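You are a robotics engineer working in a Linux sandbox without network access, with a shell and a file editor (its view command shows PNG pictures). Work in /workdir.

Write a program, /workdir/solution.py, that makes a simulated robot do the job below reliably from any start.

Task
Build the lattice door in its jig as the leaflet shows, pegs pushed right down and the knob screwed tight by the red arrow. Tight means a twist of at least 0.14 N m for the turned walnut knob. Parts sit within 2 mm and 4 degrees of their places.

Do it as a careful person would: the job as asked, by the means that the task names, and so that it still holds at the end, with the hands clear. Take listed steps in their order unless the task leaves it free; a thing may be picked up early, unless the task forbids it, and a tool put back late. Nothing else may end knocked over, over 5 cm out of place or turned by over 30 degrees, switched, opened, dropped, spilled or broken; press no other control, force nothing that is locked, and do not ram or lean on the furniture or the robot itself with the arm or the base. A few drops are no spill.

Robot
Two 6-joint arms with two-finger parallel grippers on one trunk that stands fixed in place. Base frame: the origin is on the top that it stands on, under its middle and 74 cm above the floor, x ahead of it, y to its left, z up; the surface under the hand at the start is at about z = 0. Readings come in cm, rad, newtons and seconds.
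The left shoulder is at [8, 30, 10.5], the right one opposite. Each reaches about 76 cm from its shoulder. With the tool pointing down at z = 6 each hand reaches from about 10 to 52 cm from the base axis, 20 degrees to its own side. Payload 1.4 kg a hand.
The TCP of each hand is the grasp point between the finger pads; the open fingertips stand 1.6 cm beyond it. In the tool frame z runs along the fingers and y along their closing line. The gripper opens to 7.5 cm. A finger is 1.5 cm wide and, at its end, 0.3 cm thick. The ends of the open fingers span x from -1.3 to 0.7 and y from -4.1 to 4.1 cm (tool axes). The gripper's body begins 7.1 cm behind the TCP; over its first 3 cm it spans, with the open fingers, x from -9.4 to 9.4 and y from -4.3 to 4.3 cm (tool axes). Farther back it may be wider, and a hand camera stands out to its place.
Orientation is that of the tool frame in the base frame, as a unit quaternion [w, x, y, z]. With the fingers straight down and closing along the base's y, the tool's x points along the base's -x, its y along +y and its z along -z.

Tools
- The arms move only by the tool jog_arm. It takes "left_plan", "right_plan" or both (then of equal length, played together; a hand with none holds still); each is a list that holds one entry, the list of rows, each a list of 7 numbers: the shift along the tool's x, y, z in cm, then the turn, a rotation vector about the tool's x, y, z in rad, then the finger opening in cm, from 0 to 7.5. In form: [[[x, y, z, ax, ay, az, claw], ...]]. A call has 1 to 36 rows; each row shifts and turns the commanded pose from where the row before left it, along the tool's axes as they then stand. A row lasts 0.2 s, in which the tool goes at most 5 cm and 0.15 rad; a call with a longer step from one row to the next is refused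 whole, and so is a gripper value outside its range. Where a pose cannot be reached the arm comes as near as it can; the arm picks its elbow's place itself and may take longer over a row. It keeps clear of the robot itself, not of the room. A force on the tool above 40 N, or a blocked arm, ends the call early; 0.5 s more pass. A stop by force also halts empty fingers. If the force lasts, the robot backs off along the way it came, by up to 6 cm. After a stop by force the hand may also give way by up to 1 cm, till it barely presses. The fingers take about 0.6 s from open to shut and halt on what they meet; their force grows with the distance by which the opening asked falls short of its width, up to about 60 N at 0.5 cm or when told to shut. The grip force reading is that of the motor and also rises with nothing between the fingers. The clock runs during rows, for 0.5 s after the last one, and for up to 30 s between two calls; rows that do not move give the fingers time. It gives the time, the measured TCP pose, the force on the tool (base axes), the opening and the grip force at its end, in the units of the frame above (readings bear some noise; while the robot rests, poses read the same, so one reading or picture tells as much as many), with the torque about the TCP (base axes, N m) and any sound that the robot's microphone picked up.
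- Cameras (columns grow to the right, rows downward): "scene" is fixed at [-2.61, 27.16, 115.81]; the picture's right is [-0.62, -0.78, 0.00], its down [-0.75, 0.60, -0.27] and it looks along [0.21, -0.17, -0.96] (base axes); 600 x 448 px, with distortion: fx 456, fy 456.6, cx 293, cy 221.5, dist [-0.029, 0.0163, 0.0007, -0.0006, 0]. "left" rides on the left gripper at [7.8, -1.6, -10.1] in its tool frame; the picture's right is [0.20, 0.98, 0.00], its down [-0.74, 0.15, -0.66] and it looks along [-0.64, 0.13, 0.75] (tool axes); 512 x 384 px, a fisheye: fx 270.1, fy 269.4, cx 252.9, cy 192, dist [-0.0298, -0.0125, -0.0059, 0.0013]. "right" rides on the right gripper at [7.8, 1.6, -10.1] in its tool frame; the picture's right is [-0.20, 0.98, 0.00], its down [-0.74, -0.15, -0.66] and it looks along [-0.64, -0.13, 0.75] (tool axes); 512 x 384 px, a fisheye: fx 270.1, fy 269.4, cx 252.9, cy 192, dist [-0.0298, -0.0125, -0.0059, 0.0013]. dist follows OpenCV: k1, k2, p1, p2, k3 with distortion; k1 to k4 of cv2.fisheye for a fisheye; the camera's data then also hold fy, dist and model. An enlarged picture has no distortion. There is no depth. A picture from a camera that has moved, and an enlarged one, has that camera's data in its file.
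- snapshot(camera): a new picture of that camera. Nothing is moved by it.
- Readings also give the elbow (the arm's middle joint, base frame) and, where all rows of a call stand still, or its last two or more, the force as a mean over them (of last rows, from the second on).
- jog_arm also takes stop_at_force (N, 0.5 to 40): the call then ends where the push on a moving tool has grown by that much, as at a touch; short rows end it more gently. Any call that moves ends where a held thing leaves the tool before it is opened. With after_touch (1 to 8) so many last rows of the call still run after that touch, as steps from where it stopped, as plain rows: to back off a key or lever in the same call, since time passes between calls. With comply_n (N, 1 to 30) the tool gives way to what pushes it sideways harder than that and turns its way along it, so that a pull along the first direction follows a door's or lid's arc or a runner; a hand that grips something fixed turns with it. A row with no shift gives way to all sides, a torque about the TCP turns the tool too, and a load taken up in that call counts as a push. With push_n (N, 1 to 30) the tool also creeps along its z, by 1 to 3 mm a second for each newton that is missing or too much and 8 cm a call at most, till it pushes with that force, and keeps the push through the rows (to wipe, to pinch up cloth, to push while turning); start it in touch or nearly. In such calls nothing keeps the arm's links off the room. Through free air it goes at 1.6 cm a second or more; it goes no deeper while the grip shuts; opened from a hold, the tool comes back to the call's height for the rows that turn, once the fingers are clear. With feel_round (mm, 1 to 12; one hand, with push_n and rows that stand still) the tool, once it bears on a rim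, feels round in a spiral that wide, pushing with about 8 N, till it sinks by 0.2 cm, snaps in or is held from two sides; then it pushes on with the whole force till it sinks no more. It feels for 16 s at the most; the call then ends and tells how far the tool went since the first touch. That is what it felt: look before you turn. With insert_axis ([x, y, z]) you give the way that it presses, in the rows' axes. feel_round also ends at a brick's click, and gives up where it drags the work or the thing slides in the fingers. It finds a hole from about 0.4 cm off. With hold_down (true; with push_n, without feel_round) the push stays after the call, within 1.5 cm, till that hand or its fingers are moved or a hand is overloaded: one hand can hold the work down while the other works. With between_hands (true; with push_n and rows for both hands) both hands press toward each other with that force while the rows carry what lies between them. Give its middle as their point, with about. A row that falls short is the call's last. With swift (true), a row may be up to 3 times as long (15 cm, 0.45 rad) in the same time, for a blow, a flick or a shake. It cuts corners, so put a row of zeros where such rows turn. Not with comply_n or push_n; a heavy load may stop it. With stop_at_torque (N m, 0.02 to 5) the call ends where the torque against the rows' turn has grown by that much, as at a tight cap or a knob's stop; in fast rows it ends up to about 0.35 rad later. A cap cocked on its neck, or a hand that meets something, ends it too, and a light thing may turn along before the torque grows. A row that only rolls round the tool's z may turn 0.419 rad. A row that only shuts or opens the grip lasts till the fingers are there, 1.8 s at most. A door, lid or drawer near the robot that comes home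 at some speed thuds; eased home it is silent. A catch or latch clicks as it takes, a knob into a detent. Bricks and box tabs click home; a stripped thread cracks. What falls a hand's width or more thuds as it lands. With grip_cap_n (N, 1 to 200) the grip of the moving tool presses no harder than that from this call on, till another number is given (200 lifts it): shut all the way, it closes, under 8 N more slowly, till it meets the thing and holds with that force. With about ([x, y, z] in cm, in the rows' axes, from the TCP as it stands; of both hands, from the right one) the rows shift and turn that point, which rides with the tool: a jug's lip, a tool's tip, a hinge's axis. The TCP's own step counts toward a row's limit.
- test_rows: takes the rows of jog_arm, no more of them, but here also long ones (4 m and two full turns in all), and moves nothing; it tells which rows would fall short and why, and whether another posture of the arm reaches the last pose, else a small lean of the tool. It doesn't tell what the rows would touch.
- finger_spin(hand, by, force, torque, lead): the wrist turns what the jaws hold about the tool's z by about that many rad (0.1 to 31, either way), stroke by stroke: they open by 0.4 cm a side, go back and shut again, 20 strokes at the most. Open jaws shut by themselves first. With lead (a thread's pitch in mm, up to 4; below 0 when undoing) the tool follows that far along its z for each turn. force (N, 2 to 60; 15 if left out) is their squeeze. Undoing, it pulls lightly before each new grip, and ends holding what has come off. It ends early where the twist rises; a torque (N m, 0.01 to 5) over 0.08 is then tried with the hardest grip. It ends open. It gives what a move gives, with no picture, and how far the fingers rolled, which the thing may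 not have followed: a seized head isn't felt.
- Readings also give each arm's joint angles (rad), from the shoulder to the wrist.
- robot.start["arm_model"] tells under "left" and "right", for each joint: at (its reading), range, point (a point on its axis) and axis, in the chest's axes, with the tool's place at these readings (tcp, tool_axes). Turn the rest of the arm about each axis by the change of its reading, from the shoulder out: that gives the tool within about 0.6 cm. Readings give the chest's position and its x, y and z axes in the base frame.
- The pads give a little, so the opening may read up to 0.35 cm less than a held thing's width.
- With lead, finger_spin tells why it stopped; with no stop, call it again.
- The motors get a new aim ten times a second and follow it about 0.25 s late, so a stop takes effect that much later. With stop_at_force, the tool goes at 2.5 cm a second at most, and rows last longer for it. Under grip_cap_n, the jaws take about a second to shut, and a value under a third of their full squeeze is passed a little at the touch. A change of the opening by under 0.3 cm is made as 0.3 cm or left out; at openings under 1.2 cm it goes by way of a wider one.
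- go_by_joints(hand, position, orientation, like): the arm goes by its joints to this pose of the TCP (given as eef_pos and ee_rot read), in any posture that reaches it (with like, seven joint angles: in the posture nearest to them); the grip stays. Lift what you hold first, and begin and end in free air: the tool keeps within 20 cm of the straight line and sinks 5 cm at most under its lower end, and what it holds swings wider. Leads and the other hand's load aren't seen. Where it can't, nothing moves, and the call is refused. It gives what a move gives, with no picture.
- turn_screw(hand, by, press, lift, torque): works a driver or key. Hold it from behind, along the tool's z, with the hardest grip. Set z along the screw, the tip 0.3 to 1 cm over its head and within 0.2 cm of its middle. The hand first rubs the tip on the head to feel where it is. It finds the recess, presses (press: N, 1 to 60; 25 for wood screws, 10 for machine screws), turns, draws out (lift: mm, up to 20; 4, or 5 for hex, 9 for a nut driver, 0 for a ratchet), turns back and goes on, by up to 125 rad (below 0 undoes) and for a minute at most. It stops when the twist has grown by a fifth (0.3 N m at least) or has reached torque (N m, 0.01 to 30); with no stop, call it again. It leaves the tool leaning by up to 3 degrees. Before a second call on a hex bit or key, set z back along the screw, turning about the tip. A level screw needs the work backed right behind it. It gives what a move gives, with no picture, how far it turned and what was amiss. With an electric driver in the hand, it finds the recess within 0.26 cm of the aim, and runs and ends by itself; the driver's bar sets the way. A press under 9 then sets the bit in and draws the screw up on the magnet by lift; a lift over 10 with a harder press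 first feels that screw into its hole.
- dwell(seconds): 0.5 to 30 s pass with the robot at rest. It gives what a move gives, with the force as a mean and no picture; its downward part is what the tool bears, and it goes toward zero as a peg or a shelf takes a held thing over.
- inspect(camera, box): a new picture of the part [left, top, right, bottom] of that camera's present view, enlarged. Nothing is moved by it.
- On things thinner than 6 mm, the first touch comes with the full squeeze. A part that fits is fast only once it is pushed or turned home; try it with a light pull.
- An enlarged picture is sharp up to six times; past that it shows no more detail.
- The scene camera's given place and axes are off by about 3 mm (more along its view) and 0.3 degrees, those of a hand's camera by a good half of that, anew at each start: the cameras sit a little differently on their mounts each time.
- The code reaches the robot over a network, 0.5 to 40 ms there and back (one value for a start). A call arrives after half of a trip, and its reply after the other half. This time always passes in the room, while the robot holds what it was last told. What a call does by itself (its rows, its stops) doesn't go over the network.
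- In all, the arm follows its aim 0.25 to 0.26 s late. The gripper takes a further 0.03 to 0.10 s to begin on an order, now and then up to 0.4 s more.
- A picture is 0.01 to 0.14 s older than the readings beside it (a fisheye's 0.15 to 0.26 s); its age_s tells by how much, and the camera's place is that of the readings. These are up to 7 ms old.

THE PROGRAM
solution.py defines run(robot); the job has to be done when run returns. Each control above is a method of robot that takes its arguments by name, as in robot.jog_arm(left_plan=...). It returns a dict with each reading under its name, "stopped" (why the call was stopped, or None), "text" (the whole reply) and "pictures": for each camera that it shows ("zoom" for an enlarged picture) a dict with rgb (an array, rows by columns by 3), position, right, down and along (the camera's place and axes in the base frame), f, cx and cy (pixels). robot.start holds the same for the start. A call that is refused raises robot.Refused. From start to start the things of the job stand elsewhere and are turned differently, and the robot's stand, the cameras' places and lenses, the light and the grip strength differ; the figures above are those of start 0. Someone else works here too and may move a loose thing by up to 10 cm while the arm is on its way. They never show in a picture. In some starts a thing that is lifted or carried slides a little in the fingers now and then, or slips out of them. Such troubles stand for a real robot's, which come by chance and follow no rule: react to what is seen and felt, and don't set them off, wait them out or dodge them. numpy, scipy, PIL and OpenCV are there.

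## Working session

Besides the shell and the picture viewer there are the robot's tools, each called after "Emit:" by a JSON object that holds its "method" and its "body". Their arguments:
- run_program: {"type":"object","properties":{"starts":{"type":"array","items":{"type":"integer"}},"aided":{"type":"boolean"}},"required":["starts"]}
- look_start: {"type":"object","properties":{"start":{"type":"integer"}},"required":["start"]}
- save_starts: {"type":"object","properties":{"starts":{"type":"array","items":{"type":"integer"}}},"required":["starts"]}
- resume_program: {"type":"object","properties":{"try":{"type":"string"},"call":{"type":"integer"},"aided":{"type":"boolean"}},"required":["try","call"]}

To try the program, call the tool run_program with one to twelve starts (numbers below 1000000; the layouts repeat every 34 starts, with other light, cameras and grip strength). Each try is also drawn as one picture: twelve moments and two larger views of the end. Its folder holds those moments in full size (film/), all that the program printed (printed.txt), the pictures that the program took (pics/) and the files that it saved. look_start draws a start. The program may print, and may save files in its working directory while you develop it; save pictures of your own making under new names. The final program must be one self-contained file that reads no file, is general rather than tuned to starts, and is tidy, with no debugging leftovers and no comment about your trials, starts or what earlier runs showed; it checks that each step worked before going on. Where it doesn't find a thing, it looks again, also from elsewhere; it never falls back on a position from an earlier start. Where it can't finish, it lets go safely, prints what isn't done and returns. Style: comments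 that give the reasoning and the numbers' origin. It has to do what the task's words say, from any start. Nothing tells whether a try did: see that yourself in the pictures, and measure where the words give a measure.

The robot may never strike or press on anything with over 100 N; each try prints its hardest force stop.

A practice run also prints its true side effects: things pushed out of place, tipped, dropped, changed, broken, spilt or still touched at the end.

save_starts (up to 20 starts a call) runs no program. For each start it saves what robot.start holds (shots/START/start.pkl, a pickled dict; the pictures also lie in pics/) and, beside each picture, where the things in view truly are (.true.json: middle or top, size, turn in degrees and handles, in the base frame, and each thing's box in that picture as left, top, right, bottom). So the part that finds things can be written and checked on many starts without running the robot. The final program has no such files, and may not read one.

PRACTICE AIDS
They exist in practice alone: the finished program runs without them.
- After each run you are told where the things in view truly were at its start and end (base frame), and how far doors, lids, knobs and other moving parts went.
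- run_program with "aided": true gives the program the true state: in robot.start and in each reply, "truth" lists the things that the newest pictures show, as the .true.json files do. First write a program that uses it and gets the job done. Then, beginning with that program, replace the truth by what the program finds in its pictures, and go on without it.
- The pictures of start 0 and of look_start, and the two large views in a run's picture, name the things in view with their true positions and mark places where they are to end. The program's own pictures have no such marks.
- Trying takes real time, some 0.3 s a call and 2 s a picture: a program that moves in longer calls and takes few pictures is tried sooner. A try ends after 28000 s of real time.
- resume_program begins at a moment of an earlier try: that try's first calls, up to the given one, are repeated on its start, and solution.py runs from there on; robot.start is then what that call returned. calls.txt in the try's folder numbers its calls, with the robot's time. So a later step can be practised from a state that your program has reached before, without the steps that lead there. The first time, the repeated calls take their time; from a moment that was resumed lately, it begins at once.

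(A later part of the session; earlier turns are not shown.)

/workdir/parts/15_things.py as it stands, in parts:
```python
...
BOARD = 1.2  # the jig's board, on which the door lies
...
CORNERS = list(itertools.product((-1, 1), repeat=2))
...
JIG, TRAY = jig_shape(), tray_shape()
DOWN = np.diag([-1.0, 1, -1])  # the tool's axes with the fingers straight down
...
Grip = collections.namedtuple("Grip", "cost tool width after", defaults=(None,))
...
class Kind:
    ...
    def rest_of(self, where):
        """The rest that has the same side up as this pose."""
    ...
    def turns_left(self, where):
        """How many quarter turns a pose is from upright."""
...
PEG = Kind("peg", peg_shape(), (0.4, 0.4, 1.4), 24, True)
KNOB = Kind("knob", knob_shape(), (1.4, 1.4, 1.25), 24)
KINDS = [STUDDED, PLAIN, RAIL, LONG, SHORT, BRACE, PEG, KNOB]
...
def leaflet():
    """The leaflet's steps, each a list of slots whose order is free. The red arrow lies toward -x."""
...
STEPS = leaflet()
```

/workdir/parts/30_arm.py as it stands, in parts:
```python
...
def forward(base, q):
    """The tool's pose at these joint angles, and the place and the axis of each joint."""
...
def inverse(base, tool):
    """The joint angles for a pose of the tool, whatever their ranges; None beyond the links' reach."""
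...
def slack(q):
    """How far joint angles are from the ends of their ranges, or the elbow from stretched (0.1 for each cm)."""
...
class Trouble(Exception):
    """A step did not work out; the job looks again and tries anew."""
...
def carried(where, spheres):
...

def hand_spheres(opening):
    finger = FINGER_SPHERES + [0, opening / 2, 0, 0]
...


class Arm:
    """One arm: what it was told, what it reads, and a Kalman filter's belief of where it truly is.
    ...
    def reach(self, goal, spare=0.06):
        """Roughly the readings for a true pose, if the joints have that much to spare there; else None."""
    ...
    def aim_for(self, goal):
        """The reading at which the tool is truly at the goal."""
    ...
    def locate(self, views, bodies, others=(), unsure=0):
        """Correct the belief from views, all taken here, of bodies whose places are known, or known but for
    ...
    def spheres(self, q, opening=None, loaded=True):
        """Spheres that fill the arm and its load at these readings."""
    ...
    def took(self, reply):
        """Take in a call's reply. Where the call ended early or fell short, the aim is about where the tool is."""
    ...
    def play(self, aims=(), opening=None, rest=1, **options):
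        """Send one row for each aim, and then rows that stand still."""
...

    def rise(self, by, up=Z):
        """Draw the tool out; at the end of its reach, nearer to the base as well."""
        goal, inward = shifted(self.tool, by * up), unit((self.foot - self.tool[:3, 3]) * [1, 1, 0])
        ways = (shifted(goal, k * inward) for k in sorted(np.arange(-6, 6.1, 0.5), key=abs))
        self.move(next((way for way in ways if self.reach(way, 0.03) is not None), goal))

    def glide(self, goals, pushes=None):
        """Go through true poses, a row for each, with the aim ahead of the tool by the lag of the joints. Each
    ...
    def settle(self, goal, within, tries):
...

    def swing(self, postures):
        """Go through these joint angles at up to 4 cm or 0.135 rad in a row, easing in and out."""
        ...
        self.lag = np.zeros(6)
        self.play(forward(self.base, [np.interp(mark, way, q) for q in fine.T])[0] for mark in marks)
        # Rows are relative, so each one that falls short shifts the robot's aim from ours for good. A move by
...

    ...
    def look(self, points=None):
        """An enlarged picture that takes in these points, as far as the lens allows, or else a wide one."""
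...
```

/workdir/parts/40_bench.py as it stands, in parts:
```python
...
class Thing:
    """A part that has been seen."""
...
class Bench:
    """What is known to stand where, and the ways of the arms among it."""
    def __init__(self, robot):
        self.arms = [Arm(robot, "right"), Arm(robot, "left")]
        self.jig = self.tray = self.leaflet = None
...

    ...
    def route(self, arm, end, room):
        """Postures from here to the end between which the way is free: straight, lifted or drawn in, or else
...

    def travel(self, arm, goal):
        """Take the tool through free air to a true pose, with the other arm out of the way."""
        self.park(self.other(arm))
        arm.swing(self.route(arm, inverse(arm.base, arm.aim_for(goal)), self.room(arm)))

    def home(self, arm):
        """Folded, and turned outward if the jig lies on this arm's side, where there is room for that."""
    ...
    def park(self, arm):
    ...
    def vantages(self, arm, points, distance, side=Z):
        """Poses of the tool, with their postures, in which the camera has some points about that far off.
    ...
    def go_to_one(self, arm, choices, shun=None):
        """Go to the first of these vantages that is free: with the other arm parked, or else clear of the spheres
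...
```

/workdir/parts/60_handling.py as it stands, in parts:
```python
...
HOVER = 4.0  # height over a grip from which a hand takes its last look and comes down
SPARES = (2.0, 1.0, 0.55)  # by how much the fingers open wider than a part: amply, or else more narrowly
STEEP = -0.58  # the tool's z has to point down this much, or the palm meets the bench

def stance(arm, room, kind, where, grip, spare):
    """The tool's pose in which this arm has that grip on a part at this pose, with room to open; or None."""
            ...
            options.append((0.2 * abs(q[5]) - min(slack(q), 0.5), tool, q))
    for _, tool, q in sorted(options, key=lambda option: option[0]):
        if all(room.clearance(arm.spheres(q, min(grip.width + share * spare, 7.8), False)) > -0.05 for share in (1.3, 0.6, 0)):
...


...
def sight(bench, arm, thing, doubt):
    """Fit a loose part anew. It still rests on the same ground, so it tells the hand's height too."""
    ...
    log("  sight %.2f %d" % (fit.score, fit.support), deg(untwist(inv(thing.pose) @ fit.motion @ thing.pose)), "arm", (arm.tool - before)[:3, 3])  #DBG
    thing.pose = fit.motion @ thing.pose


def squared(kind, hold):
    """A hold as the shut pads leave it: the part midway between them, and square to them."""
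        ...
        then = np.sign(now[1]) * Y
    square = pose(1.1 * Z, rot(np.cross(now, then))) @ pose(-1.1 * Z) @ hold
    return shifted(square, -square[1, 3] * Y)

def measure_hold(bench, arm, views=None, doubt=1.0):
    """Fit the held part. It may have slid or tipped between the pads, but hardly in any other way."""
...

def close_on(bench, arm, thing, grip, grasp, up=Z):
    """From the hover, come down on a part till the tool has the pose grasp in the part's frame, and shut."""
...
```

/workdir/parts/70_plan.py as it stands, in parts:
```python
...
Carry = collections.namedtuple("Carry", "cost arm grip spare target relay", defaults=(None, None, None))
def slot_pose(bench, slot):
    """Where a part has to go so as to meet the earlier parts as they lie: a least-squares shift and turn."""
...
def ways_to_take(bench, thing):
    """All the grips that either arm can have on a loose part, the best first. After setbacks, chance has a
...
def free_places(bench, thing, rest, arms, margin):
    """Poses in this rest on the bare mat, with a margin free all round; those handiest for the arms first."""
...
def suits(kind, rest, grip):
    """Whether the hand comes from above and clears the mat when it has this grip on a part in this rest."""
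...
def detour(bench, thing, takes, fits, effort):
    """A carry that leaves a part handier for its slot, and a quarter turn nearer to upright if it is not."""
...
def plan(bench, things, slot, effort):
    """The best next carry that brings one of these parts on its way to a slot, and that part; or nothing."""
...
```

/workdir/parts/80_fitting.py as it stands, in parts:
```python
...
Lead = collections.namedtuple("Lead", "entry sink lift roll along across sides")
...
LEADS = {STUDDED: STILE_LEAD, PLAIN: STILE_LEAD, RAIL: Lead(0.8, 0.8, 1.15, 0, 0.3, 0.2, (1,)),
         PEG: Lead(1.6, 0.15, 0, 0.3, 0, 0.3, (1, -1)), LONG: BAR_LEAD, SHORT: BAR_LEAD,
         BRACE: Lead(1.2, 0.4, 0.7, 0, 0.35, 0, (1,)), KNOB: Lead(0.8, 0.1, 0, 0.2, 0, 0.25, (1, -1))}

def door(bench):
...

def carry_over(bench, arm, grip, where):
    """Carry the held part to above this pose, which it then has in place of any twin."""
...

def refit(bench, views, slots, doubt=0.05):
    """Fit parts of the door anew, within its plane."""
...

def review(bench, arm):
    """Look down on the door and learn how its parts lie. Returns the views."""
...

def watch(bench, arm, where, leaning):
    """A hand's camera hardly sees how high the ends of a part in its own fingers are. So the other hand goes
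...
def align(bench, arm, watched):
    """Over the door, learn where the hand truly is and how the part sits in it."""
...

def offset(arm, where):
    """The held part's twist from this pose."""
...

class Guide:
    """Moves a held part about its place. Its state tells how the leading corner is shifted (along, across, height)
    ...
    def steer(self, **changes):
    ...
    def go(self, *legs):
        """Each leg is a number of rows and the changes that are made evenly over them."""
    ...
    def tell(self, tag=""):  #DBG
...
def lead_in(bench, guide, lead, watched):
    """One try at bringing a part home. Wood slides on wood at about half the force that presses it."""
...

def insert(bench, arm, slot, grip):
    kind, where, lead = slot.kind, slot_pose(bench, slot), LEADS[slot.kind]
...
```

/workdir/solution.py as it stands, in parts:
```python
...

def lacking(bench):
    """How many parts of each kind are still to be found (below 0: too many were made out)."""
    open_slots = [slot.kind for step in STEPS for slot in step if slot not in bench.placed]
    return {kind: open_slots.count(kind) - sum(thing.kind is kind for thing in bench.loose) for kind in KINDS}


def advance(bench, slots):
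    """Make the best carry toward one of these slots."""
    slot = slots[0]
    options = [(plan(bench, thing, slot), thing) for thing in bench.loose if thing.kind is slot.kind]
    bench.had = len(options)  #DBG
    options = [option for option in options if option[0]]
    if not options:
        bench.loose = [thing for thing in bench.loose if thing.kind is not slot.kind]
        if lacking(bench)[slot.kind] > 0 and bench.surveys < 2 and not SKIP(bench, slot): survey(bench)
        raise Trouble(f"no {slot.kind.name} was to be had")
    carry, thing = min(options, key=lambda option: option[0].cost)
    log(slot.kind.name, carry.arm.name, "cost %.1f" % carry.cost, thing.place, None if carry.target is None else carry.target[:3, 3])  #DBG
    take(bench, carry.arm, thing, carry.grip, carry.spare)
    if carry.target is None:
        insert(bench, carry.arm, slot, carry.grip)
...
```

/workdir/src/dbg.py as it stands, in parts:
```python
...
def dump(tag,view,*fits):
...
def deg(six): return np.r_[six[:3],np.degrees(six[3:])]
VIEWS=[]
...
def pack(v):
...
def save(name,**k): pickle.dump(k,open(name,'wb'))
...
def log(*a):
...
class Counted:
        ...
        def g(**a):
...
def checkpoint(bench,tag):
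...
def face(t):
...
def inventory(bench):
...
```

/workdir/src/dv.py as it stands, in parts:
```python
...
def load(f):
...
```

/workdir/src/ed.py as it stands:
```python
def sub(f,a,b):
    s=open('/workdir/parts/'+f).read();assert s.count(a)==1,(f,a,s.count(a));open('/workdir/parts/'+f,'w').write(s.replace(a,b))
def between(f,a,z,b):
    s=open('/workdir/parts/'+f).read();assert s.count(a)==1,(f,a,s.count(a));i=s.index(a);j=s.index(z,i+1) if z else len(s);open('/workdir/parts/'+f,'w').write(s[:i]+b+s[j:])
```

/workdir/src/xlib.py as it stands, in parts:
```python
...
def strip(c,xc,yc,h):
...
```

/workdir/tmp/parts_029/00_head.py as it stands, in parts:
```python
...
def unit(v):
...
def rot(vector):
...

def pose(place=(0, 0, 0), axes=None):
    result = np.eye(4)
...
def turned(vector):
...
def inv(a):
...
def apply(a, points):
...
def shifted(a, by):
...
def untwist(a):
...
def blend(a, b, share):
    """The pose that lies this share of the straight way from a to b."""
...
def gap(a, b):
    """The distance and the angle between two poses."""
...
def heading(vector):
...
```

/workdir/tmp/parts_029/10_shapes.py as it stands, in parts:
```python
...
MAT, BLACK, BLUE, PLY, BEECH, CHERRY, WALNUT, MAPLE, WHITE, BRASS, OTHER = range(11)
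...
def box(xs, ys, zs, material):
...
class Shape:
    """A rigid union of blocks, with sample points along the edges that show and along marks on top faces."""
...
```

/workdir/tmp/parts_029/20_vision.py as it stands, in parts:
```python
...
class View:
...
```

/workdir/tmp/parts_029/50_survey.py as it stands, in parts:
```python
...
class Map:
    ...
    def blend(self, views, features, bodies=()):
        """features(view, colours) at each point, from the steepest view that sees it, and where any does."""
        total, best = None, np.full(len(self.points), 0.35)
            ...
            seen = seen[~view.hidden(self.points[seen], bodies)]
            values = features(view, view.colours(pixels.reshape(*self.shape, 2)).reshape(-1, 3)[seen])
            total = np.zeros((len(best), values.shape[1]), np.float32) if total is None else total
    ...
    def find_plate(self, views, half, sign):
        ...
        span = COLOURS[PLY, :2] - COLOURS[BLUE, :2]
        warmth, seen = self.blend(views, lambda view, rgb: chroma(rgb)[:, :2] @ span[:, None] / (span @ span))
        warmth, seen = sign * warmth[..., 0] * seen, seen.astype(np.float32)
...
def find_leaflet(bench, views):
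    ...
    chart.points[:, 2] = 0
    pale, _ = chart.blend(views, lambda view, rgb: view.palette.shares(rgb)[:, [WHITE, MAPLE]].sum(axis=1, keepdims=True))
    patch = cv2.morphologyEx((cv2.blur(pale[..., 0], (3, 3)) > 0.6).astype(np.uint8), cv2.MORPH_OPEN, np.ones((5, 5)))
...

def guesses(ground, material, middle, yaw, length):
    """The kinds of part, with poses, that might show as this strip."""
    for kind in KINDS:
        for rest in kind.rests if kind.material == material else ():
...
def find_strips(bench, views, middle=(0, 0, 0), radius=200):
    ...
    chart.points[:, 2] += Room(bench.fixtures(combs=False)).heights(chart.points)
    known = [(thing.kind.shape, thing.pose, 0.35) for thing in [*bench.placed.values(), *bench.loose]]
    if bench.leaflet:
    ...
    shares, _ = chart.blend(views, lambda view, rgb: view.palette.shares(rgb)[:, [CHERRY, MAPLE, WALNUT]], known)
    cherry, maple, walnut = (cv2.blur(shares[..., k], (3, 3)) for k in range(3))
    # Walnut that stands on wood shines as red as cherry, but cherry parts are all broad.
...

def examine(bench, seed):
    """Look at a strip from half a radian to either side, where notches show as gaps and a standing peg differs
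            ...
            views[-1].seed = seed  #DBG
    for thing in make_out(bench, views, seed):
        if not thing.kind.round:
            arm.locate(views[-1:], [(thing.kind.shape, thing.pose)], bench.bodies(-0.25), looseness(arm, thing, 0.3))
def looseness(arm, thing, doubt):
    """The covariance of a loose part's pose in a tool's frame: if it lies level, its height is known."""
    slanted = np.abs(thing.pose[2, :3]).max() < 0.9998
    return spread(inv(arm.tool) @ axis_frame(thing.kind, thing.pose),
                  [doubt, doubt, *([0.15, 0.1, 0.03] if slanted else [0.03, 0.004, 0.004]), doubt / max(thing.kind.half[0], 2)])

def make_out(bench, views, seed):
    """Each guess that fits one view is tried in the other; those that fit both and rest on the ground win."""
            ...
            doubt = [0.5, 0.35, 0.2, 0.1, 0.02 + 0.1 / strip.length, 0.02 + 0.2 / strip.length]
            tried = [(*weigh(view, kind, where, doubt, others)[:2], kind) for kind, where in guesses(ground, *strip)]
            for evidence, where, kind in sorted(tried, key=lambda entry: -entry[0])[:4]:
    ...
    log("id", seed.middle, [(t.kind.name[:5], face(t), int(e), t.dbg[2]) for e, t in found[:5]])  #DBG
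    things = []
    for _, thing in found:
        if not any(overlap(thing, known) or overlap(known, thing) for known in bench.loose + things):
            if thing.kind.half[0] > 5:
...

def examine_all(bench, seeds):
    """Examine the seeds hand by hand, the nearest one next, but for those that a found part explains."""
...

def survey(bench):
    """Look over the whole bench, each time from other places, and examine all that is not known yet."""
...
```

```bash
cd /workdir; python3 - <<'E'
exec(open('/workdir/src/ed.py').read())
# ---------------- handling
between('60_handling.py','def stance(','    for _, tool, q in sorted','''def raised(tool, by):
    """The tool drawn back along its pads, as steeply as can be."""
    return shifted(tool, by * unit(Z - tool[2, 1] * tool[:3, 1]))


def stance(arm, room, kind, where, grip, spare):
    """The tool's pose in which this arm has that grip on a part at this pose, with room to open; or None."""
    tools, options = where @ kind.twins @ grip.tool, []
    for tool in tools[tools[:, 2, 2] < STEEP]:
        q = arm.reach(tool, 0.12)
        if q is not None and arm.reach(raised(tool, HOVER), 0.1) is not None:
            options.append((0.2 * abs(q[5]) - min(slack(q), 0.5), tool, q))
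''')
sub('60_handling.py','''    thing.pose = fit.motion @ thing.pose


def squared''','''    moved = fit.motion @ thing.pose
    if thing.kind.round:  # its turn about its own axis does not show
        moved[:3, :3] = swung(thing.pose[:3, 2], moved[:3, 2]) @ thing.pose[:3, :3]
    thing.pose = moved


def squared''')
sub('60_handling.py','pose(1.1 * Z, rot(np.cross(now, then)))','pose(1.1 * Z, swung(now, then))')
sub('00_head.py','''def pose(place''','''def swung(a, b):
    """The shortest turn from one direction to another."""
    return rot(unit(np.cross(a, b)) * math.atan2(np.linalg.norm(np.cross(a, b)), a @ b))


def pose(place''')
between('60_handling.py','def close_on(',None,'''def close_on(bench, arm, thing, grip, grasp, press=0.0):
    """From the hover, come down on a part till the tool has the pose grasp in the part's frame, and shut. With
    press, the hand is aimed that much lower, so that fingertips that should skim the ground surely do."""
    sight(bench, arm, thing, 0.4)
    arm.steer(raised(thing.pose @ grasp, 1.7))
    sight(bench, arm, thing, 0.1)
    for height in (0.6, 0):
        arm.steer(raised(thing.pose @ grasp, height))
    if gap(arm.tool, thing.pose @ grasp)[0] > 0.5:
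        raise Trouble(f"the fingers met something beside the {thing.kind.name}")
    arm.settle(thing.pose @ grasp, 0.08, 3)
    log("  grasp miss", deg(untwist(inv(thing.pose @ grasp) @ arm.tool)), "sag", (arm.aim - arm.read)[:3, 3], press)  #DBG
    if press:
        arm.glide([shifted(thing.pose @ grasp, -press * Z)])
    arm.play(opening=0, rest=2)
    width = (grip.after or grip).width
    log("  width", arm.width, width, arm.reply[arm.name + "_finger_force"])  #DBG
    # The pads give, so the opening reads a little under the part's width.
    if not max(0.15, width - 0.4) < arm.width < width + 0.1:
        arm.play(opening=grip.width + SPARES[1], rest=2)
        raise Trouble(f"the fingers did not get the {thing.kind.name} squarely")
    arm.load, arm.hold = thing.kind, squared(thing.kind, inv(arm.tool) @ thing.pose)


def take(bench, arm, thing, grip, spare):
    """Pick a loose part up, and learn how it sits in the fingers. If that fails, its place needs a look."""
    kind = thing.kind
    tool = stance(arm, bench.room(arm, thing, parked=True), kind, thing.pose, grip, spare)
    tips, underside = ((spheres @ [0, 0, 1, -1]).min() for spheres in (
        carried(tool, hand_spheres(grip.width + spare)), carried(thing.pose, kind.spheres)))
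    bench.misses.append(thing.place)
    bench.travel(arm, raised(tool, HOVER), grip.width + spare)
    bench.loose.remove(thing)
    bench.hints.append(thing.place)
    close_on(bench, arm, thing, grip, inv(thing.pose) @ tool, 0.3 * (tips < underside + 0.15 and kind is not KNOB))
    arm.rise(HOVER + 0.5)
    if not (measure_hold(bench, arm, doubt=1 + 2 * bool(grip.after)) or measure_hold(bench, arm, doubt=3) or kind is PEG):
        raise Trouble(f"the {kind.name} is not to be seen in the fingers")
    bench.hints.pop()
    bench.misses.pop()


def let_go(arm, spare):
    """Open the fingers and draw them out."""
    arm.load = arm.hold = None
    arm.play(opening=arm.width + spare + 0.1, rest=2)
    arm.rise(HOVER + 0.5)


def carry_over(bench, arm, grip, where, height=HOVER):
    """Carry the held part to above this pose, which it then has in place of any twin."""
    kind = arm.load
    tool = stance(arm, bench.room(arm, parked=True), kind, where, grip, SPARES[2])
    if tool is None:
        raise Trouble(f"there is no room to put the {kind.name} down")
    arm.hold = min(arm.hold @ kind.twins, key=lambda hold: gap(tool @ hold, where)[1])
    bench.travel(arm, shifted(where, height * Z) @ inv(arm.hold))


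def set_down(bench, arm, grip, where):
    """Put the held part on the mat. The arm is soft, so aiming 0.2 cm too low just makes sure of the touch."""
    carry_over(bench, arm, grip, where)
    measure_hold(bench, arm, doubt=1.5)
    for height in (1.5, 0.4, -0.2):
        arm.steer(shifted(where, height * Z) @ inv(arm.hold))
    log("  set down", deg(untwist(inv(where) @ arm.tool @ arm.hold)))  #DBG
    bench.loose.append(Thing(arm.load, shifted(where, (arm.tool @ arm.hold - where)[:3, 3] * [1, 1, 0])))
    let_go(arm, SPARES[0])


def hand_over(bench, giver, held, where, grip):
    """Let the other hand take the held part over in the air, with that grip."""
    kind, taker = giver.load, bench.other(giver)
    carry_over(bench, giver, held, where, 0)
    measure_hold(bench, giver, doubt=1.5)
    thing, room = Thing(kind, giver.tool @ giver.hold), bench.room(taker)
    room.spheres = giver.spheres(giver.q, loaded=False) + [0, 0, 0, 0.2]
    tool = stance(taker, room, kind, thing.pose, grip, SPARES[0])
    if tool is None:
        raise Trouble(f"the {kind.name} has slid too far to be handed over")
    taker.swing(bench.route(taker, inverse(taker.base, taker.aim_for(raised(tool, HOVER))), bench.room(taker)), grip.width + SPARES[0])
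    close_on(bench, taker, thing, grip, inv(thing.pose) @ tool)
    let_go(giver, SPARES[0])
    bench.park(giver)
    if not measure_hold(bench, taker, doubt=2):
        raise Trouble(f"the {kind.name} is not to be seen in the fingers")


''')
between('30_arm.py','    def rise(self','        ways = (shifted','''    def rise(self, by):
        """Draw the tool out; at the end of its reach, nearer to the base as well."""
        goal, inward = raised(self.tool, by), unit((self.foot - self.tool[:3, 3]) * [1, 1, 0])
''')
sub('30_arm.py','def swing(self, postures):','def swing(self, postures, opening=None):')
sub('30_arm.py','''        self.play(forward(self.base, [np.interp(mark, way, q) for q in fine.T])[0] for mark in marks)''',
'''        self.play((forward(self.base, [np.interp(mark, way, q) for q in fine.T])[0] for mark in marks), opening)''')
sub('40_bench.py','def travel(self, arm, goal):','def travel(self, arm, goal, opening=None):')
sub('40_bench.py','arm.aim_for(goal)), self.room(arm)))','arm.aim_for(goal)), self.room(arm)), opening)')
s=open('/workdir/parts/60_handling.py').read();i=s.index('def raised(');j=s.index('def stance(');r=s[i:j]
open('/workdir/parts/60_handling.py','w').write(s[:i]+s[j:])
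sub('30_arm.py','def hand_spheres(',r+'def hand_spheres(')
# ---------------- survey
sub('50_survey.py','''    slanted = np.abs(thing.pose[2, :3]).max() < 0.9998
''','''    up = np.abs(thing.pose[2, :3])
    slanted = (max(up[2], math.hypot(*up[:2])) if thing.kind.round else up.max()) < 0.9998
''')
sub('50_survey.py','"""features(view, colours) at each','"""features(view, colours, pixels) at each')
sub('50_survey.py','.reshape(-1, 3)[seen])','.reshape(-1, 3)[seen], pixels[seen])')
sub('50_survey.py','lambda view, rgb: chroma','lambda view, rgb, _: chroma')
sub('50_survey.py','pale, _ = chart.blend(views, lambda view, rgb: view','pale, _ = chart.blend(views, lambda view, rgb, _: view')
between('50_survey.py','''    known = [(thing.kind.shape, thing.pose, 0.35) for thing in [*bench''','    cherry, maple, walnut =','''    known = [(thing.kind.shape, thing.pose, 0.35) for thing in bench.loose]
    if bench.leaflet:
        known.append((Shape([box(*np.outer(bench.leaflet[1], (-1, 1)), WHITE)], spacing=50), bench.leaflet[0], 0.3))

    def unexplained(view, rgb, pixels):
        """A part may have fallen on the door, so built-in parts explain only their own colours."""
        shares, beyond = view.palette.shares(rgb)[:, [CHERRY, MAPLE, WALNUT]], view.on_level(pixels, 0)
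        for material, margin, columns in ((CHERRY, 0.3, [0]), (MAPLE, 0.25, [1]), (WALNUT, 0.25, [0, 2])):
            bodies = [(t.kind.shape, t.pose, margin) for t in bench.placed.values() if t.kind.material == material]
            if bodies:
                shares[np.ix_(view.hidden(beyond, bodies), columns)] = 0
        return shares

    shares, _ = chart.blend(views, unexplained, known)
''')
sub('50_survey.py','''def guesses(ground, material, middle, yaw, length):
    """The kinds of part, with poses, that might show as this strip."""
    for kind in KINDS:''','''def guesses(kinds, ground, material, middle, yaw, length):
    """Those of these kinds of part, with poses, that might show as this strip."""
    for kind in kinds:''')
sub('50_survey.py','def examine(bench, seed):','def examine(bench, seed, kinds):')
sub('50_survey.py','make_out(bench, views, seed):\n        if not','make_out(bench, views, seed, kinds):\n        if not')
sub('50_survey.py','def make_out(bench, views, seed):','def make_out(bench, views, seed, kinds):')
sub('50_survey.py','guesses(ground, *strip)','guesses(kinds, ground, *strip)')
sub('50_survey.py','for known in bench.loose + things):','for known in bench.loose + things + built_in):')
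sub('50_survey.py','''    things = []
    for _, thing in found:''','''    things, built_in = [], [thing for thing in bench.placed.values() if thing.kind.material == seed.material]
    for _, thing in found:''')
between('50_survey.py','def examine_all(','def survey(','''def lacking(bench):
    """How many parts of each kind are still to be found (below 0: too many were made out)."""
    open_slots = [slot.kind for step in STEPS for slot in step if slot not in bench.placed]
    return {kind: open_slots.count(kind) - sum(thing.kind is kind for thing in bench.loose) for kind in KINDS}


def examine_all(bench, seeds):
    """Examine the seeds that may be a lacking part: hand by hand, the nearest one next, but for those that a
    found part explains."""
    materials = {kind.material for kind, count in lacking(bench).items() if count > 0}
    kinds = list(dict.fromkeys(slot.kind for step in STEPS for slot in step if slot not in bench.placed))
    seeds, last = [seed for seed in seeds if seed.material in materials], bench.arms[0].tool[:3, 3]
    while seeds:
        seed = seeds.pop(int(np.argmin([np.linalg.norm(s.middle - last) + 100 * (s.middle[1] > 0) for s in seeds])))
        if not any(thing.kind.material == seed.material and covers(thing, seed.middle) for thing in bench.loose):
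            examine(bench, seed, kinds)
            last = seed.middle


''')
# ---------------- fitting
between('80_fitting.py','def carry_over(','def refit(','')
sub('80_fitting.py',', KNOB: Lead(0.8, 0.1, 0, 0.2, 0, 0.25, (1, -1))}',', KNOB: Lead(0.8, 0, 0, 0, 0, 0, (1,))}')
between('80_fitting.py','def review(','def watch(','''def review(bench, arm, slot, where):
    """Check from above and from aslant that the newest part is home, and learn how the door's parts now lie."""
    kind, corners = slot.kind, apply(bench.jig, [(a * 11, b * 13.5, BOARD) for a, b in CORNERS])
    points = carried(where, kind.spheres)[:, :3]
    points, newest = np.vstack([points + 2.5 * way for way in (X, Y, -X, -Y)]), [(kind.shape, where, 0.3)]
    slants = [where[:3, :3] @ rot(slant * X) @ Z for slant in (-0.7, 0.7)]
    choices = [c for distance in (19, 25, 32) for side in slants for c in bench.vantages(arm, points, distance, side)[:4]]
    aslant = [bench.view(arm, points)] if bench.go_to_one(arm, choices) else []
    if aslant and not arm.locate(aslant + [bench.view(arm)], door(bench), newest):
        aslant = []
    if not any(bench.go_to_one(arm, bench.vantages(arm, corners, distance)) for distance in (25, 30, 35)):
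        raise Trouble("there is no view of the door")
    views = [bench.view(arm, np.vstack([corner, blend(pose(corner), bench.jig, 1.08)[:3, 3] + BOARD * Z,
                                        (corner + corners) / 2])) for corner in corners]
    if not arm.locate(views, [(JIG, bench.jig)], bench.bodies(0.1)[1:] + newest):
        raise Trouble("the jig is not to be made out")
    refit(bench, views, bench.placed)
    turn = 0.1 / max(kind.half[0], 2.5)
    fit = match(aslant + views, [(kind.shape, where)], where, [0.08, 0.08, 0.2, 0.03, turn, turn / 2], bench.bodies(-0.02))
    ends = apply(where, np.outer((-1, 1), kind.half * X))
    misses = np.abs(apply(fit.motion, ends) - ends).max(axis=0)
    log("  review %.2f %d" % (fit.score, fit.support), len(aslant), np.round(10 * (apply(fit.motion, ends) - ends), 1).tolist())  #DBG
    for view in aslant: dump("review", view, fit)  #DBG
    if not fit.sound or np.any(misses > (0.19, 0.19, 0.15)):
        raise Trouble(f"the {kind.name} is not home")
    bench.placed[slot] = Thing(kind, where)
    refit(bench, views, [slot])


''')
between('80_fitting.py','def offset(','class Guide','')
between('80_fitting.py','def insert(',None,'''def press_in(bench, arm, where, lead, side, watched):
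    """Lead a part in, from either end in turn, and press it home."""
    for attempt in range(6):
        guide = Guide(arm, where, (1, -1)[attempt % 2], side)
        log("  attempt", attempt, guide.signs, deg(arm.lag))  #DBG
        if lead_in(bench, guide, lead, watched):
            guide.go((3, dict(height=0, down=10 if arm.load is PEG else 5)), (2, {}), (3, dict(down=0.5)))
            return
        guide.go((2, dict(forth=0, aside=0, down=0)), (5, dict(height=lead.entry + 1.5)))
    raise Trouble(f"the {arm.load.name} does not go in")


def screw_on(bench, arm, where, lead, side, watched):
    guide = Guide(arm, where, 1, 0)
    guide.steer(height=lead.entry + 1.2)
    align(bench, arm, watched)
    guide.steer(height=lead.entry + 0.4)
    align(bench, arm, watched)
    guide.state.update(height=lead.entry + 0.25)
    arm.settle(guide.tool(**guide.state), 0.04, 6)
    guide.tell("above")
    guide.go((3, dict(height=lead.entry - 0.1)), (2, dict(down=2.5)))
    for k in range(4):
        guide.where = guide.where @ turned(-0.3 * Z)
        guide.go((1, {}))
    guide.go((2, dict(down=0.5)))
    arm.load, hold = None, arm.hold
    for k in range(6):
        reply = arm.took(arm.robot.finger_spin(hand=arm.name, by=12, force=15, torque=0.2, lead=1))
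        arm.aim, arm.opening = arm.read, arm.width
        log("  SPIN", reply["time_s"], arm.width, apply(inv(where), (arm.tool @ hold)[:3, 3]), "|".join(l for l in reply["text"].splitlines() if not l.startswith(("left_", "right_", "chest", "time"))))
        other = bench.other(arm)
        dump("spin", bench.view(other if watched else arm, where[:3, 3] + 3 * np.vstack([np.eye(3), -np.eye(3)])))
        if "twist" in reply["text"] or "tight" in reply["text"]: break


def insert(bench, arm, slot, grip):
    kind, where, lead = slot.kind, slot_pose(bench, slot), LEADS[slot.kind]
    carry_over(bench, arm, grip, where)
    if kind.round:
        arm.hold = arm.hold @ turned(heading(arm.hold[1, :3]) * Z - math.pi / 2 * Z)
        where = where @ turned(heading((inv(where) @ arm.tool @ arm.hold)[:3, 0]) * Z)
    leaning = {side: where @ pose((lead.entry + 1) * Z) @ turned(-side * lead.roll * X) for side in lead.sides}
    side = max(leaning, key=lambda s: slack(arm.reach(leaning[s] @ inv(arm.hold), -1)))
    watched = watch(bench, arm, where, leaning[side])
    log("  watched", watched)  #DBG
    (screw_on if kind is KNOB else press_in)(bench, arm, where, lead, side, watched)
    bench.hints.append(where[:3, 3])
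    let_go(arm, SPARES[1])
    review(bench, arm, slot, level(where) @ pose(where[2, 3] * Z) if not kind.round else pose(where[:3, 3], bench.jig[:3, :3]))
    bench.hints.pop()


''')
sub('80_fitting.py','review(bench, arm, slot, level(where) @ pose(where[2, 3] * Z) if not kind.round else pose(where[:3, 3], bench.jig[:3, :3]))','review(bench, arm, slot, slot_pose(bench, slot))')
E
cat > parts/90_job.py <<'E'
# ------------------------------------------------------------------------------------------------- the job

def advance(bench, slots):
    """Make the best carry toward one of these slots."""
    kind = slots[0].kind
    things, first = [thing for thing in bench.loose if thing.kind is kind], bench.setbacks // 3 % len(slots)
    for effort, slot in itertools.product((1, 4), slots[first:] + slots[:first]):
        best = plan(bench, things, slot, effort)
        if best:
            break
    else:
        bench.loose = [thing for thing in bench.loose if thing.kind is not kind]
        survey(bench)
        raise Trouble(f"no {kind.name} was to be had")
    (_, arm, grip, spare, target, relay), thing = best
    log("CARRY", kind.name, arm.name, "cost %.1f" % best[0].cost, face(thing), thing.place, None if target is None else target[:3, 3], "RELAY" * bool(relay), "spare", spare, "resort" * all(grip is not g for g in kind.grips), "cant" * bool(grip.after))  #DBG
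    take(bench, arm, thing, grip, spare)
    grip = grip.after or grip
    if relay:
        hand_over(bench, arm, grip, *relay)
        arm, grip = bench.other(arm), relay[1]
    if target is None:
        insert(bench, arm, slot, grip)
        bench.setbacks = 0
    else:
        set_down(bench, arm, grip, target)


def put_aside(bench, arm):
    """Put the held part down on the mat, as near to upright as its hold allows, so that it can be taken anew."""
    thing, room = Thing(arm.load, arm.tool @ arm.hold), bench.room(arm, parked=True)
    grip = Grip(0, raised(inv(thing.kind.rest_of(thing.pose)) @ pose(axes=DOWN), 0), arm.width)
    for rest in sorted(thing.kind.rests, key=thing.kind.turns_left):
        grip = Grip(0, inv(rest) @ pose(0.4 * Z) @ rest @ inv(arm.hold), arm.width)  # the tips may stick out below it
        for where in itertools.islice(free_places(bench, thing, rest, [arm], 2), 400 * suits(thing.kind, rest, grip)):
            if stance(arm, room, thing.kind, where, grip, SPARES[0]) is not None:
                return set_down(bench, arm, grip, where)
    raise Trouble(f"there is no place for the {thing.kind.name}")


def clear_hands(bench):
    """After trouble: draw both hands out, the empty one first, and put down what is held."""
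    for arm in sorted(bench.arms, key=lambda arm: bool(arm.load)):
        arm.took(arm.robot.dwell(seconds=0.5))
        if arm.load and arm.width < 0.15:
            bench.hints.append(arm.tool[:3, 3])
            arm.load = arm.hold = None
        if arm.tool[2, 3] < 8 or gap(arm.tool, bench.other(arm).tool)[0] < 6 and not arm.load:
            arm.rise(HOVER + 1)
    for arm in bench.arms:
        if arm.load:
            put_aside(bench, arm)


def get_ready(bench):
    first = find_jig(bench)
    for arm in (first, bench.other(first)):
        set_up(bench, arm)


def build(bench):
    """Work through the leaflet. After any trouble the hands are cleared, and what is in doubt is looked at."""
    for step in STEPS:
        carries = 0
        while slots := [slot for slot in step if slot not in bench.placed]:
            carries += 1
            VIEWS.clear()  #DBG
            try:
                if bench.setbacks:
                    clear_hands(bench)
                while bench.hints:
                    look_round(bench, bench.hints.pop())
                advance(bench, slots)
            except (Trouble, bench.robot.Refused) as trouble:
                log("TROUBLE", trouble)  #DBG
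                bench.setbacks += 1
                if bench.setbacks > 8:
                    raise
            if carries > 12 * len(step):
                raise Trouble(f"the {step[0].kind.name} does not get to its place")


def run(robot):
    robot = Counted(robot)  #DBG
    bench = Bench(robot)
    try:
        get_ready(bench)
        while bench.surveys < 3 and max(lacking(bench).values()) > 0:
            survey(bench)
        checkpoint(bench, "surveyed")  #DBG
        save("scan.pkl", views=[pack(v) for v in VIEWS], scan=bench.scan, jig=bench.jig, tray=bench.tray, leaflet=bench.leaflet)  #DBG
        build(bench)
        print("The door is built.")
    except (Trouble, robot.Refused) as trouble:
        left = collections.Counter(slot.kind.name for step in STEPS for slot in step if slot not in bench.placed)
        print(f"Stopped, as {trouble}. Not fitted:", ", ".join(f"{count} x {name}" for name, count in left.items()))
    try:
        clear_hands(bench)
        for arm in bench.arms:
            bench.park(arm)
    except (Trouble, robot.Refused) as trouble:
        print(f"The arms are not parked, as {trouble}.")
E
sed -i '/grip = Grip(0, raised(inv/d' parts/90_job.py
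python3 - <<'E'
exec(open('/workdir/src/ed.py').read())
sub('40_bench.py','''        self.arms = [Arm(robot, "right"), Arm(robot, "left")]''','''        self.robot, self.arms = robot, [Arm(robot, "right"), Arm(robot, "left")]''')
E
cat > src/e12.py <<'E'
# frame, knob, then awkward things only
STEPS_ALL=STEPS
def build(bench):
    def guarded(f):
        for n in range(3):
            VIEWS.clear()
            try:
                if bench.setbacks: clear_hands(bench)
                while bench.hints: look_round(bench,bench.hints.pop())
                if f(): return
            except (Trouble,bench.robot.Refused) as t:
                log('TROUBLE',t);bench.setbacks+=1
    def put(slot):
        advance(bench,[slot]);return slot in bench.placed
    for slot in [s for k in (0,1,2,7) for s in STEPS[k]]: guarded(lambda:put(slot))
    def one():
        for thing in bench.loose:
            if thing.kind is KNOB: continue
            takes=ways_to_take(bench,thing)
            if takes and (thing.kind.turns_left(thing.pose) or takes[0].cost>3):
                kind=thing.kind;anyhow=[Carry(g.cost,a,g) for g in kind.grips for a in bench.arms]
                c=detour(bench,thing,takes,anyhow,1) or detour(bench,thing,takes,anyhow,4)
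                if not c: log('NOPLAN',kind.name,thing.place);continue
                _,arm,grip,spare,target,relay=c
                log("CARRY",kind.name,arm.name,"cost %.1f"%c.cost,face(thing),thing.place,target[:3,3],"RELAY"*bool(relay),"spare",spare,"resort"*all(grip is not g for g in kind.grips),"cant"*bool(grip.after))
                take(bench,arm,thing,grip,spare);grip=grip.after or grip
                if relay:
                    hand_over(bench,arm,grip,*relay);arm,grip=bench.other(arm),relay[1]
                set_down(bench,arm,grip,target);bench.setbacks=0
                return False
        return True
    for k in range(3): guarded(one)
    inventory(bench)
E
sed -i "s/^NODUMP=.*/NODUMP=('align','spot','mount','side')/" src/dbg.py
python3 build.py src/e12.py && python3 src/t25.py 8 14
```

```text
8 y12 pR5.6>!n pR5.6>!n pR3.3> sR2.1>n bR2.7H
14 y17 lR4.6H[end 21,-20] sR3.1>[cant 58,-18]
```

Emit:
{"method": "run_program", "body": {"starts": [0,8,14,22], "aided": true}}

```text
start 0: the program ran to its end; ended at 994 s after 557 calls; force stops 0; side effects: none; picture: runs/031_start0/film.png
truly, at the start (base frame, cm): studded cherry stile middle [29.1, 36.9, 1.2], turned 4.0 degrees; cherry door rail middle [26.5, 51.0, 0.8], turned -175.0 degrees; plain cherry stile middle [36.3, 42.4, 0.8], turned -180.0 degrees; cherry door rail middle [26.8, 62.9, 0.8], turned -19.0 degrees; long lattice bar middle [49.7, 3.9, 0.6], turned -101.0 degrees; long lattice bar middle [33.5, -5.5, 1.5], turned 0.0 degrees; short lattice bar middle [33.5, -8.5, 1.5], turned 0.0 degrees; short lattice bar middle [14.1, -26.5, 0.6], turned 97.0 degrees; short lattice bar middle [33.5, -14.5, 1.5], turned 0.0 degrees; pointed walnut brace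 middle [45.6, -33.4, 0.6], turned -42.0 degrees; walnut peg middle [27.8, -22.0, 2.3], turned 179.0 degrees; pointed walnut brace middle [60.0, -17.2, 0.6], turned -79.0 degrees; walnut peg middle [27.7, -37.5, 1.4], turned -71.0 degrees; pointed walnut brace middle [46.6, -17.0, 0.2], turned 117.0 degrees; walnut peg middle [39.1, -26.5, 2.3], turned -90.0 degrees; pointed walnut brace middle [20.6, -34.0, 0.6], turned -42.0 degrees
truly, at the end (base frame, cm): studded cherry stile middle [25.5, 17.1, 2.4], turned -90.0 degrees; cherry door rail middle [34.1, 28.1, 2.0], turned 180.0 degrees; plain cherry stile middle [42.6, 17.0, 2.0], turned 90.0 degrees; cherry door rail middle [34.1, 6.0, 2.0], turned 0.0 degrees; long lattice bar middle [49.7, 3.9, 0.6], turned -101.0 degrees; long lattice bar middle [33.5, -5.5, 1.5], turned 0.0 degrees; short lattice bar middle [33.5, -8.5, 1.5], turned 0.0 degrees; short lattice bar middle [14.1, -26.5, 0.6], turned 97.0 degrees; short lattice bar middle [33.5, -14.5, 1.5], turned 0.0 degrees; pointed walnut brace middle [45.6, -33.4, 0.6], turned -42.0 degrees; walnut peg middle [27.8, -22.0, 2.3], turned 179.0 degrees; pointed walnut brace middle [36.3, -32.7, 0.6], turned -180.0 degrees; walnut peg middle [27.7, -37.5, 1.4], turned -71.0 degrees; pointed walnut brace middle [18.0, 0.5, 0.6], turned 92.0 degrees; walnut peg middle [39.1, -26.5, 2.3], turned -90.0 degrees; pointed walnut brace middle [20.6, -34.0, 0.6], turned -42.0 degrees
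The door is built.

start 8: the program ran to its end; ended at 707 s after 486 calls; force stops 0; side effects: none; picture: runs/031_start8/film.png
truly, at the start (base frame, cm): studded cherry stile middle [24.4, 31.6, 1.2], turned 4.0 degrees; cherry door rail middle [26.9, 43.9, 0.8], turned -175.0 degrees; plain cherry stile middle [35.7, 38.1, 0.8], turned 1.0 degrees; cherry door rail middle [28.6, 59.6, 0.8], turned 180.0 degrees; long lattice bar middle [26.6, -3.5, 0.6], turned 1.0 degrees; long lattice bar middle [33.5, -10.5, 1.5], turned 0.0 degrees; short lattice bar middle [33.5, -13.5, 1.5], turned 0.0 degrees; short lattice bar middle [29.2, -21.7, 1.5], turned 180.0 degrees; short lattice bar middle [33.5, -19.5, 1.5], turned 0.0 degrees; pointed walnut brace middle [53.8, -28.0, 0.6], turned 40.0 degrees; walnut peg middle [27.0, -34.4, 0.4], turned -174.0 degrees; pointed walnut brace middle [37.8, -37.4, 0.2], turned 3.0 degrees; walnut peg middle [35.8, -31.5, 2.3], turned -90.0 degrees; pointed walnut brace middle [16.2, -10.8, 0.6], turned 165.0 degrees; walnut peg middle [38.8, -34.4, 0.4], turned 172.0 degrees; pointed walnut brace middle [56.3, -7.0, 0.6], turned -145.0 degrees
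truly, at the end (base frame, cm): studded cherry stile middle [25.5, 11.9, 2.4], turned -90.0 degrees; cherry door rail middle [34.1, 0.9, 2.0], turned 0.0 degrees; plain cherry stile middle [42.6, 12.0, 2.0], turned 90.0 degrees; cherry door rail middle [34.1, 23.0, 2.0], turned -180.0 degrees; long lattice bar middle [26.6, -3.5, 0.6], turned 1.0 degrees; long lattice bar middle [33.5, -10.5, 1.5], turned 0.0 degrees; short lattice bar middle [33.5, -13.5, 1.5], turned 0.0 degrees; short lattice bar middle [29.2, -21.7, 1.5], turned 180.0 degrees; short lattice bar middle [33.5, -19.5, 1.5], turned 0.0 degrees; pointed walnut brace middle [53.8, -28.0, 0.6], turned 40.0 degrees; pointed walnut brace middle [15.3, 1.4, 0.6], turned -137.0 degrees; walnut peg middle [35.8, -31.5, 2.3], turned -90.0 degrees; pointed walnut brace middle [16.2, -10.8, 0.6], turned 165.0 degrees; walnut peg middle [36.6, -37.7, 1.4], turned -17.0 degrees; pointed walnut brace middle [56.3, -7.0, 0.6], turned -145.0 degrees; turned walnut knob middle [14.4, -34.3, 1.4], turned 19.0 degrees
The door is built.

start 14: the program ran to its end; ended at 1132 s after 727 calls; force stops 0; side effects: none; picture: runs/031_start14/film.png
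truly, at the start (base frame, cm): studded cherry stile middle [33.8, 37.0, 1.2], turned 3.0 degrees; cherry door rail middle [32.5, 48.3, 0.8], turned -180.0 degrees; plain cherry stile middle [37.5, 43.4, 0.8], turned -3.0 degrees; cherry door rail middle [34.3, 61.3, 0.8], turned 148.0 degrees; long lattice bar middle [41.1, -0.2, 0.6], turned 172.0 degrees; long lattice bar middle [21.4, -19.5, 0.3], turned -90.0 degrees; short lattice bar middle [33.5, -8.5, 1.5], turned 0.0 degrees; short lattice bar middle [33.5, -11.5, 1.5], turned 0.0 degrees; short lattice bar middle [57.6, -18.2, 0.6], turned -70.0 degrees; pointed walnut brace middle [8.0, -8.5, 0.6], turned 10.0 degrees; walnut peg middle [41.9, -33.2, 1.4], turned 33.0 degrees; walnut peg middle [31.6, -31.2, 1.4], turned -78.0 degrees; pointed walnut brace middle [37.8, -15.7, 1.5], turned -37.0 degrees; walnut peg middle [48.3, -25.7, 1.4], turned -168.0 degrees; pointed walnut brace middle [43.5, -11.6, 1.5], turned 85.0 degrees; walnut peg middle [48.6, -29.1, 1.4], turned -16.0 degrees
truly, at the end (base frame, cm): studded cherry stile middle [25.5, 17.0, 2.4], turned -90.0 degrees; cherry door rail middle [34.1, 28.1, 2.0], turned 180.0 degrees; plain cherry stile middle [42.6, 17.0, 2.0], turned 90.0 degrees; cherry door rail middle [34.1, 5.9, 2.0], turned 0.0 degrees; long lattice bar middle [41.1, -0.2, 0.6], turned 172.0 degrees; long lattice bar middle [18.2, 0.1, 0.6], turned 90.0 degrees; short lattice bar middle [33.5, -8.4, 1.5], turned 0.0 degrees; short lattice bar middle [33.5, -11.5, 1.5], turned 0.0 degrees; short lattice bar middle [8.8, 3.0, 0.6], turned 90.0 degrees; pointed walnut brace middle [8.0, -8.5, 0.6], turned 10.0 degrees; walnut peg middle [41.9, -33.2, 1.4], turned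 33.0 degrees; pointed walnut brace middle [13.1, -31.6, 0.6], turned 105.0 degrees; walnut peg middle [31.6, -31.2, 1.4], turned -78.0 degrees; pointed walnut brace middle [37.8, -15.7, 1.5], turned -37.0 degrees; pointed walnut brace middle [43.5, -11.5, 1.5], turned 85.0 degrees; walnut peg middle [48.6, -29.1, 1.4], turned -16.0 degrees
The door is built.

start 22: the program ran to its end; ended at 1077 s after 875 calls; force stops 0; side effects: none; picture: runs/031_start22/film.png
truly, at the start (base frame, cm): studded cherry stile middle [30.6, 42.6, 1.2], turned 3.0 degrees; cherry door rail middle [17.9, 67.7, 0.8], turned -20.0 degrees; plain cherry stile middle [22.8, 49.2, 0.8], turned -2.0 degrees; cherry door rail middle [44.6, 60.0, 0.8], turned -14.0 degrees; long lattice bar middle [41.9, 5.3, 0.3], turned 2.0 degrees; long lattice bar middle [33.5, -0.5, 1.5], turned 0.0 degrees; short lattice bar middle [33.5, -3.5, 1.5], turned 0.0 degrees; short lattice bar middle [62.7, -19.1, 0.6], turned -59.0 degrees; short lattice bar middle [52.1, -18.1, 0.6], turned 93.0 degrees; pointed walnut brace middle [29.3, -29.1, 0.6], turned -32.0 degrees; walnut peg middle [20.4, -19.4, 0.4], turned 90.0 degrees; pointed walnut brace middle [40.2, -30.5, 0.6], turned -160.0 degrees; walnut peg middle [44.0, -25.2, 1.4], turned -114.0 degrees; pointed walnut brace middle [57.5, -4.4, 0.6], turned -156.0 degrees; walnut peg middle [38.1, -13.9, 2.3], turned -160.0 degrees; walnut peg middle [41.9, -18.7, 1.3], turned -167.0 degrees
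truly, at the end (base frame, cm): studded cherry stile middle [25.4, 22.0, 2.4], turned -90.0 degrees; cherry door rail middle [34.1, 10.9, 2.0], turned 0.0 degrees; plain cherry stile middle [42.6, 21.9, 2.0], turned 90.0 degrees; cherry door rail middle [34.1, 33.0, 2.0], turned 180.0 degrees; long lattice bar middle [33.1, 46.7, 0.6], turned 1.0 degrees; long lattice bar middle [33.6, -0.3, 1.5], turned 1.0 degrees; short lattice bar middle [33.7, -3.3, 1.5], turned 1.0 degrees; short lattice bar middle [48.5, -22.0, 0.6], turned 90.0 degrees; short lattice bar middle [52.1, -18.1, 0.6], turned 93.0 degrees; pointed walnut brace middle [29.3, -29.1, 0.6], turned -32.0 degrees; pointed walnut brace middle [40.2, -30.5, 0.6], turned -160.0 degrees; walnut peg middle [44.0, -25.2, 1.4], turned -114.0 degrees; pointed walnut brace middle [57.5, -4.4, 0.6], turned -156.0 degrees; walnut peg middle [38.4, -13.7, 2.3], turned -159.0 degrees; pointed walnut brace middle [14.3, -1.1, 0.6], turned -4.0 degrees; walnut peg middle [36.9, -28.0, 1.4], turned -139.0 degrees
The door is built.
```

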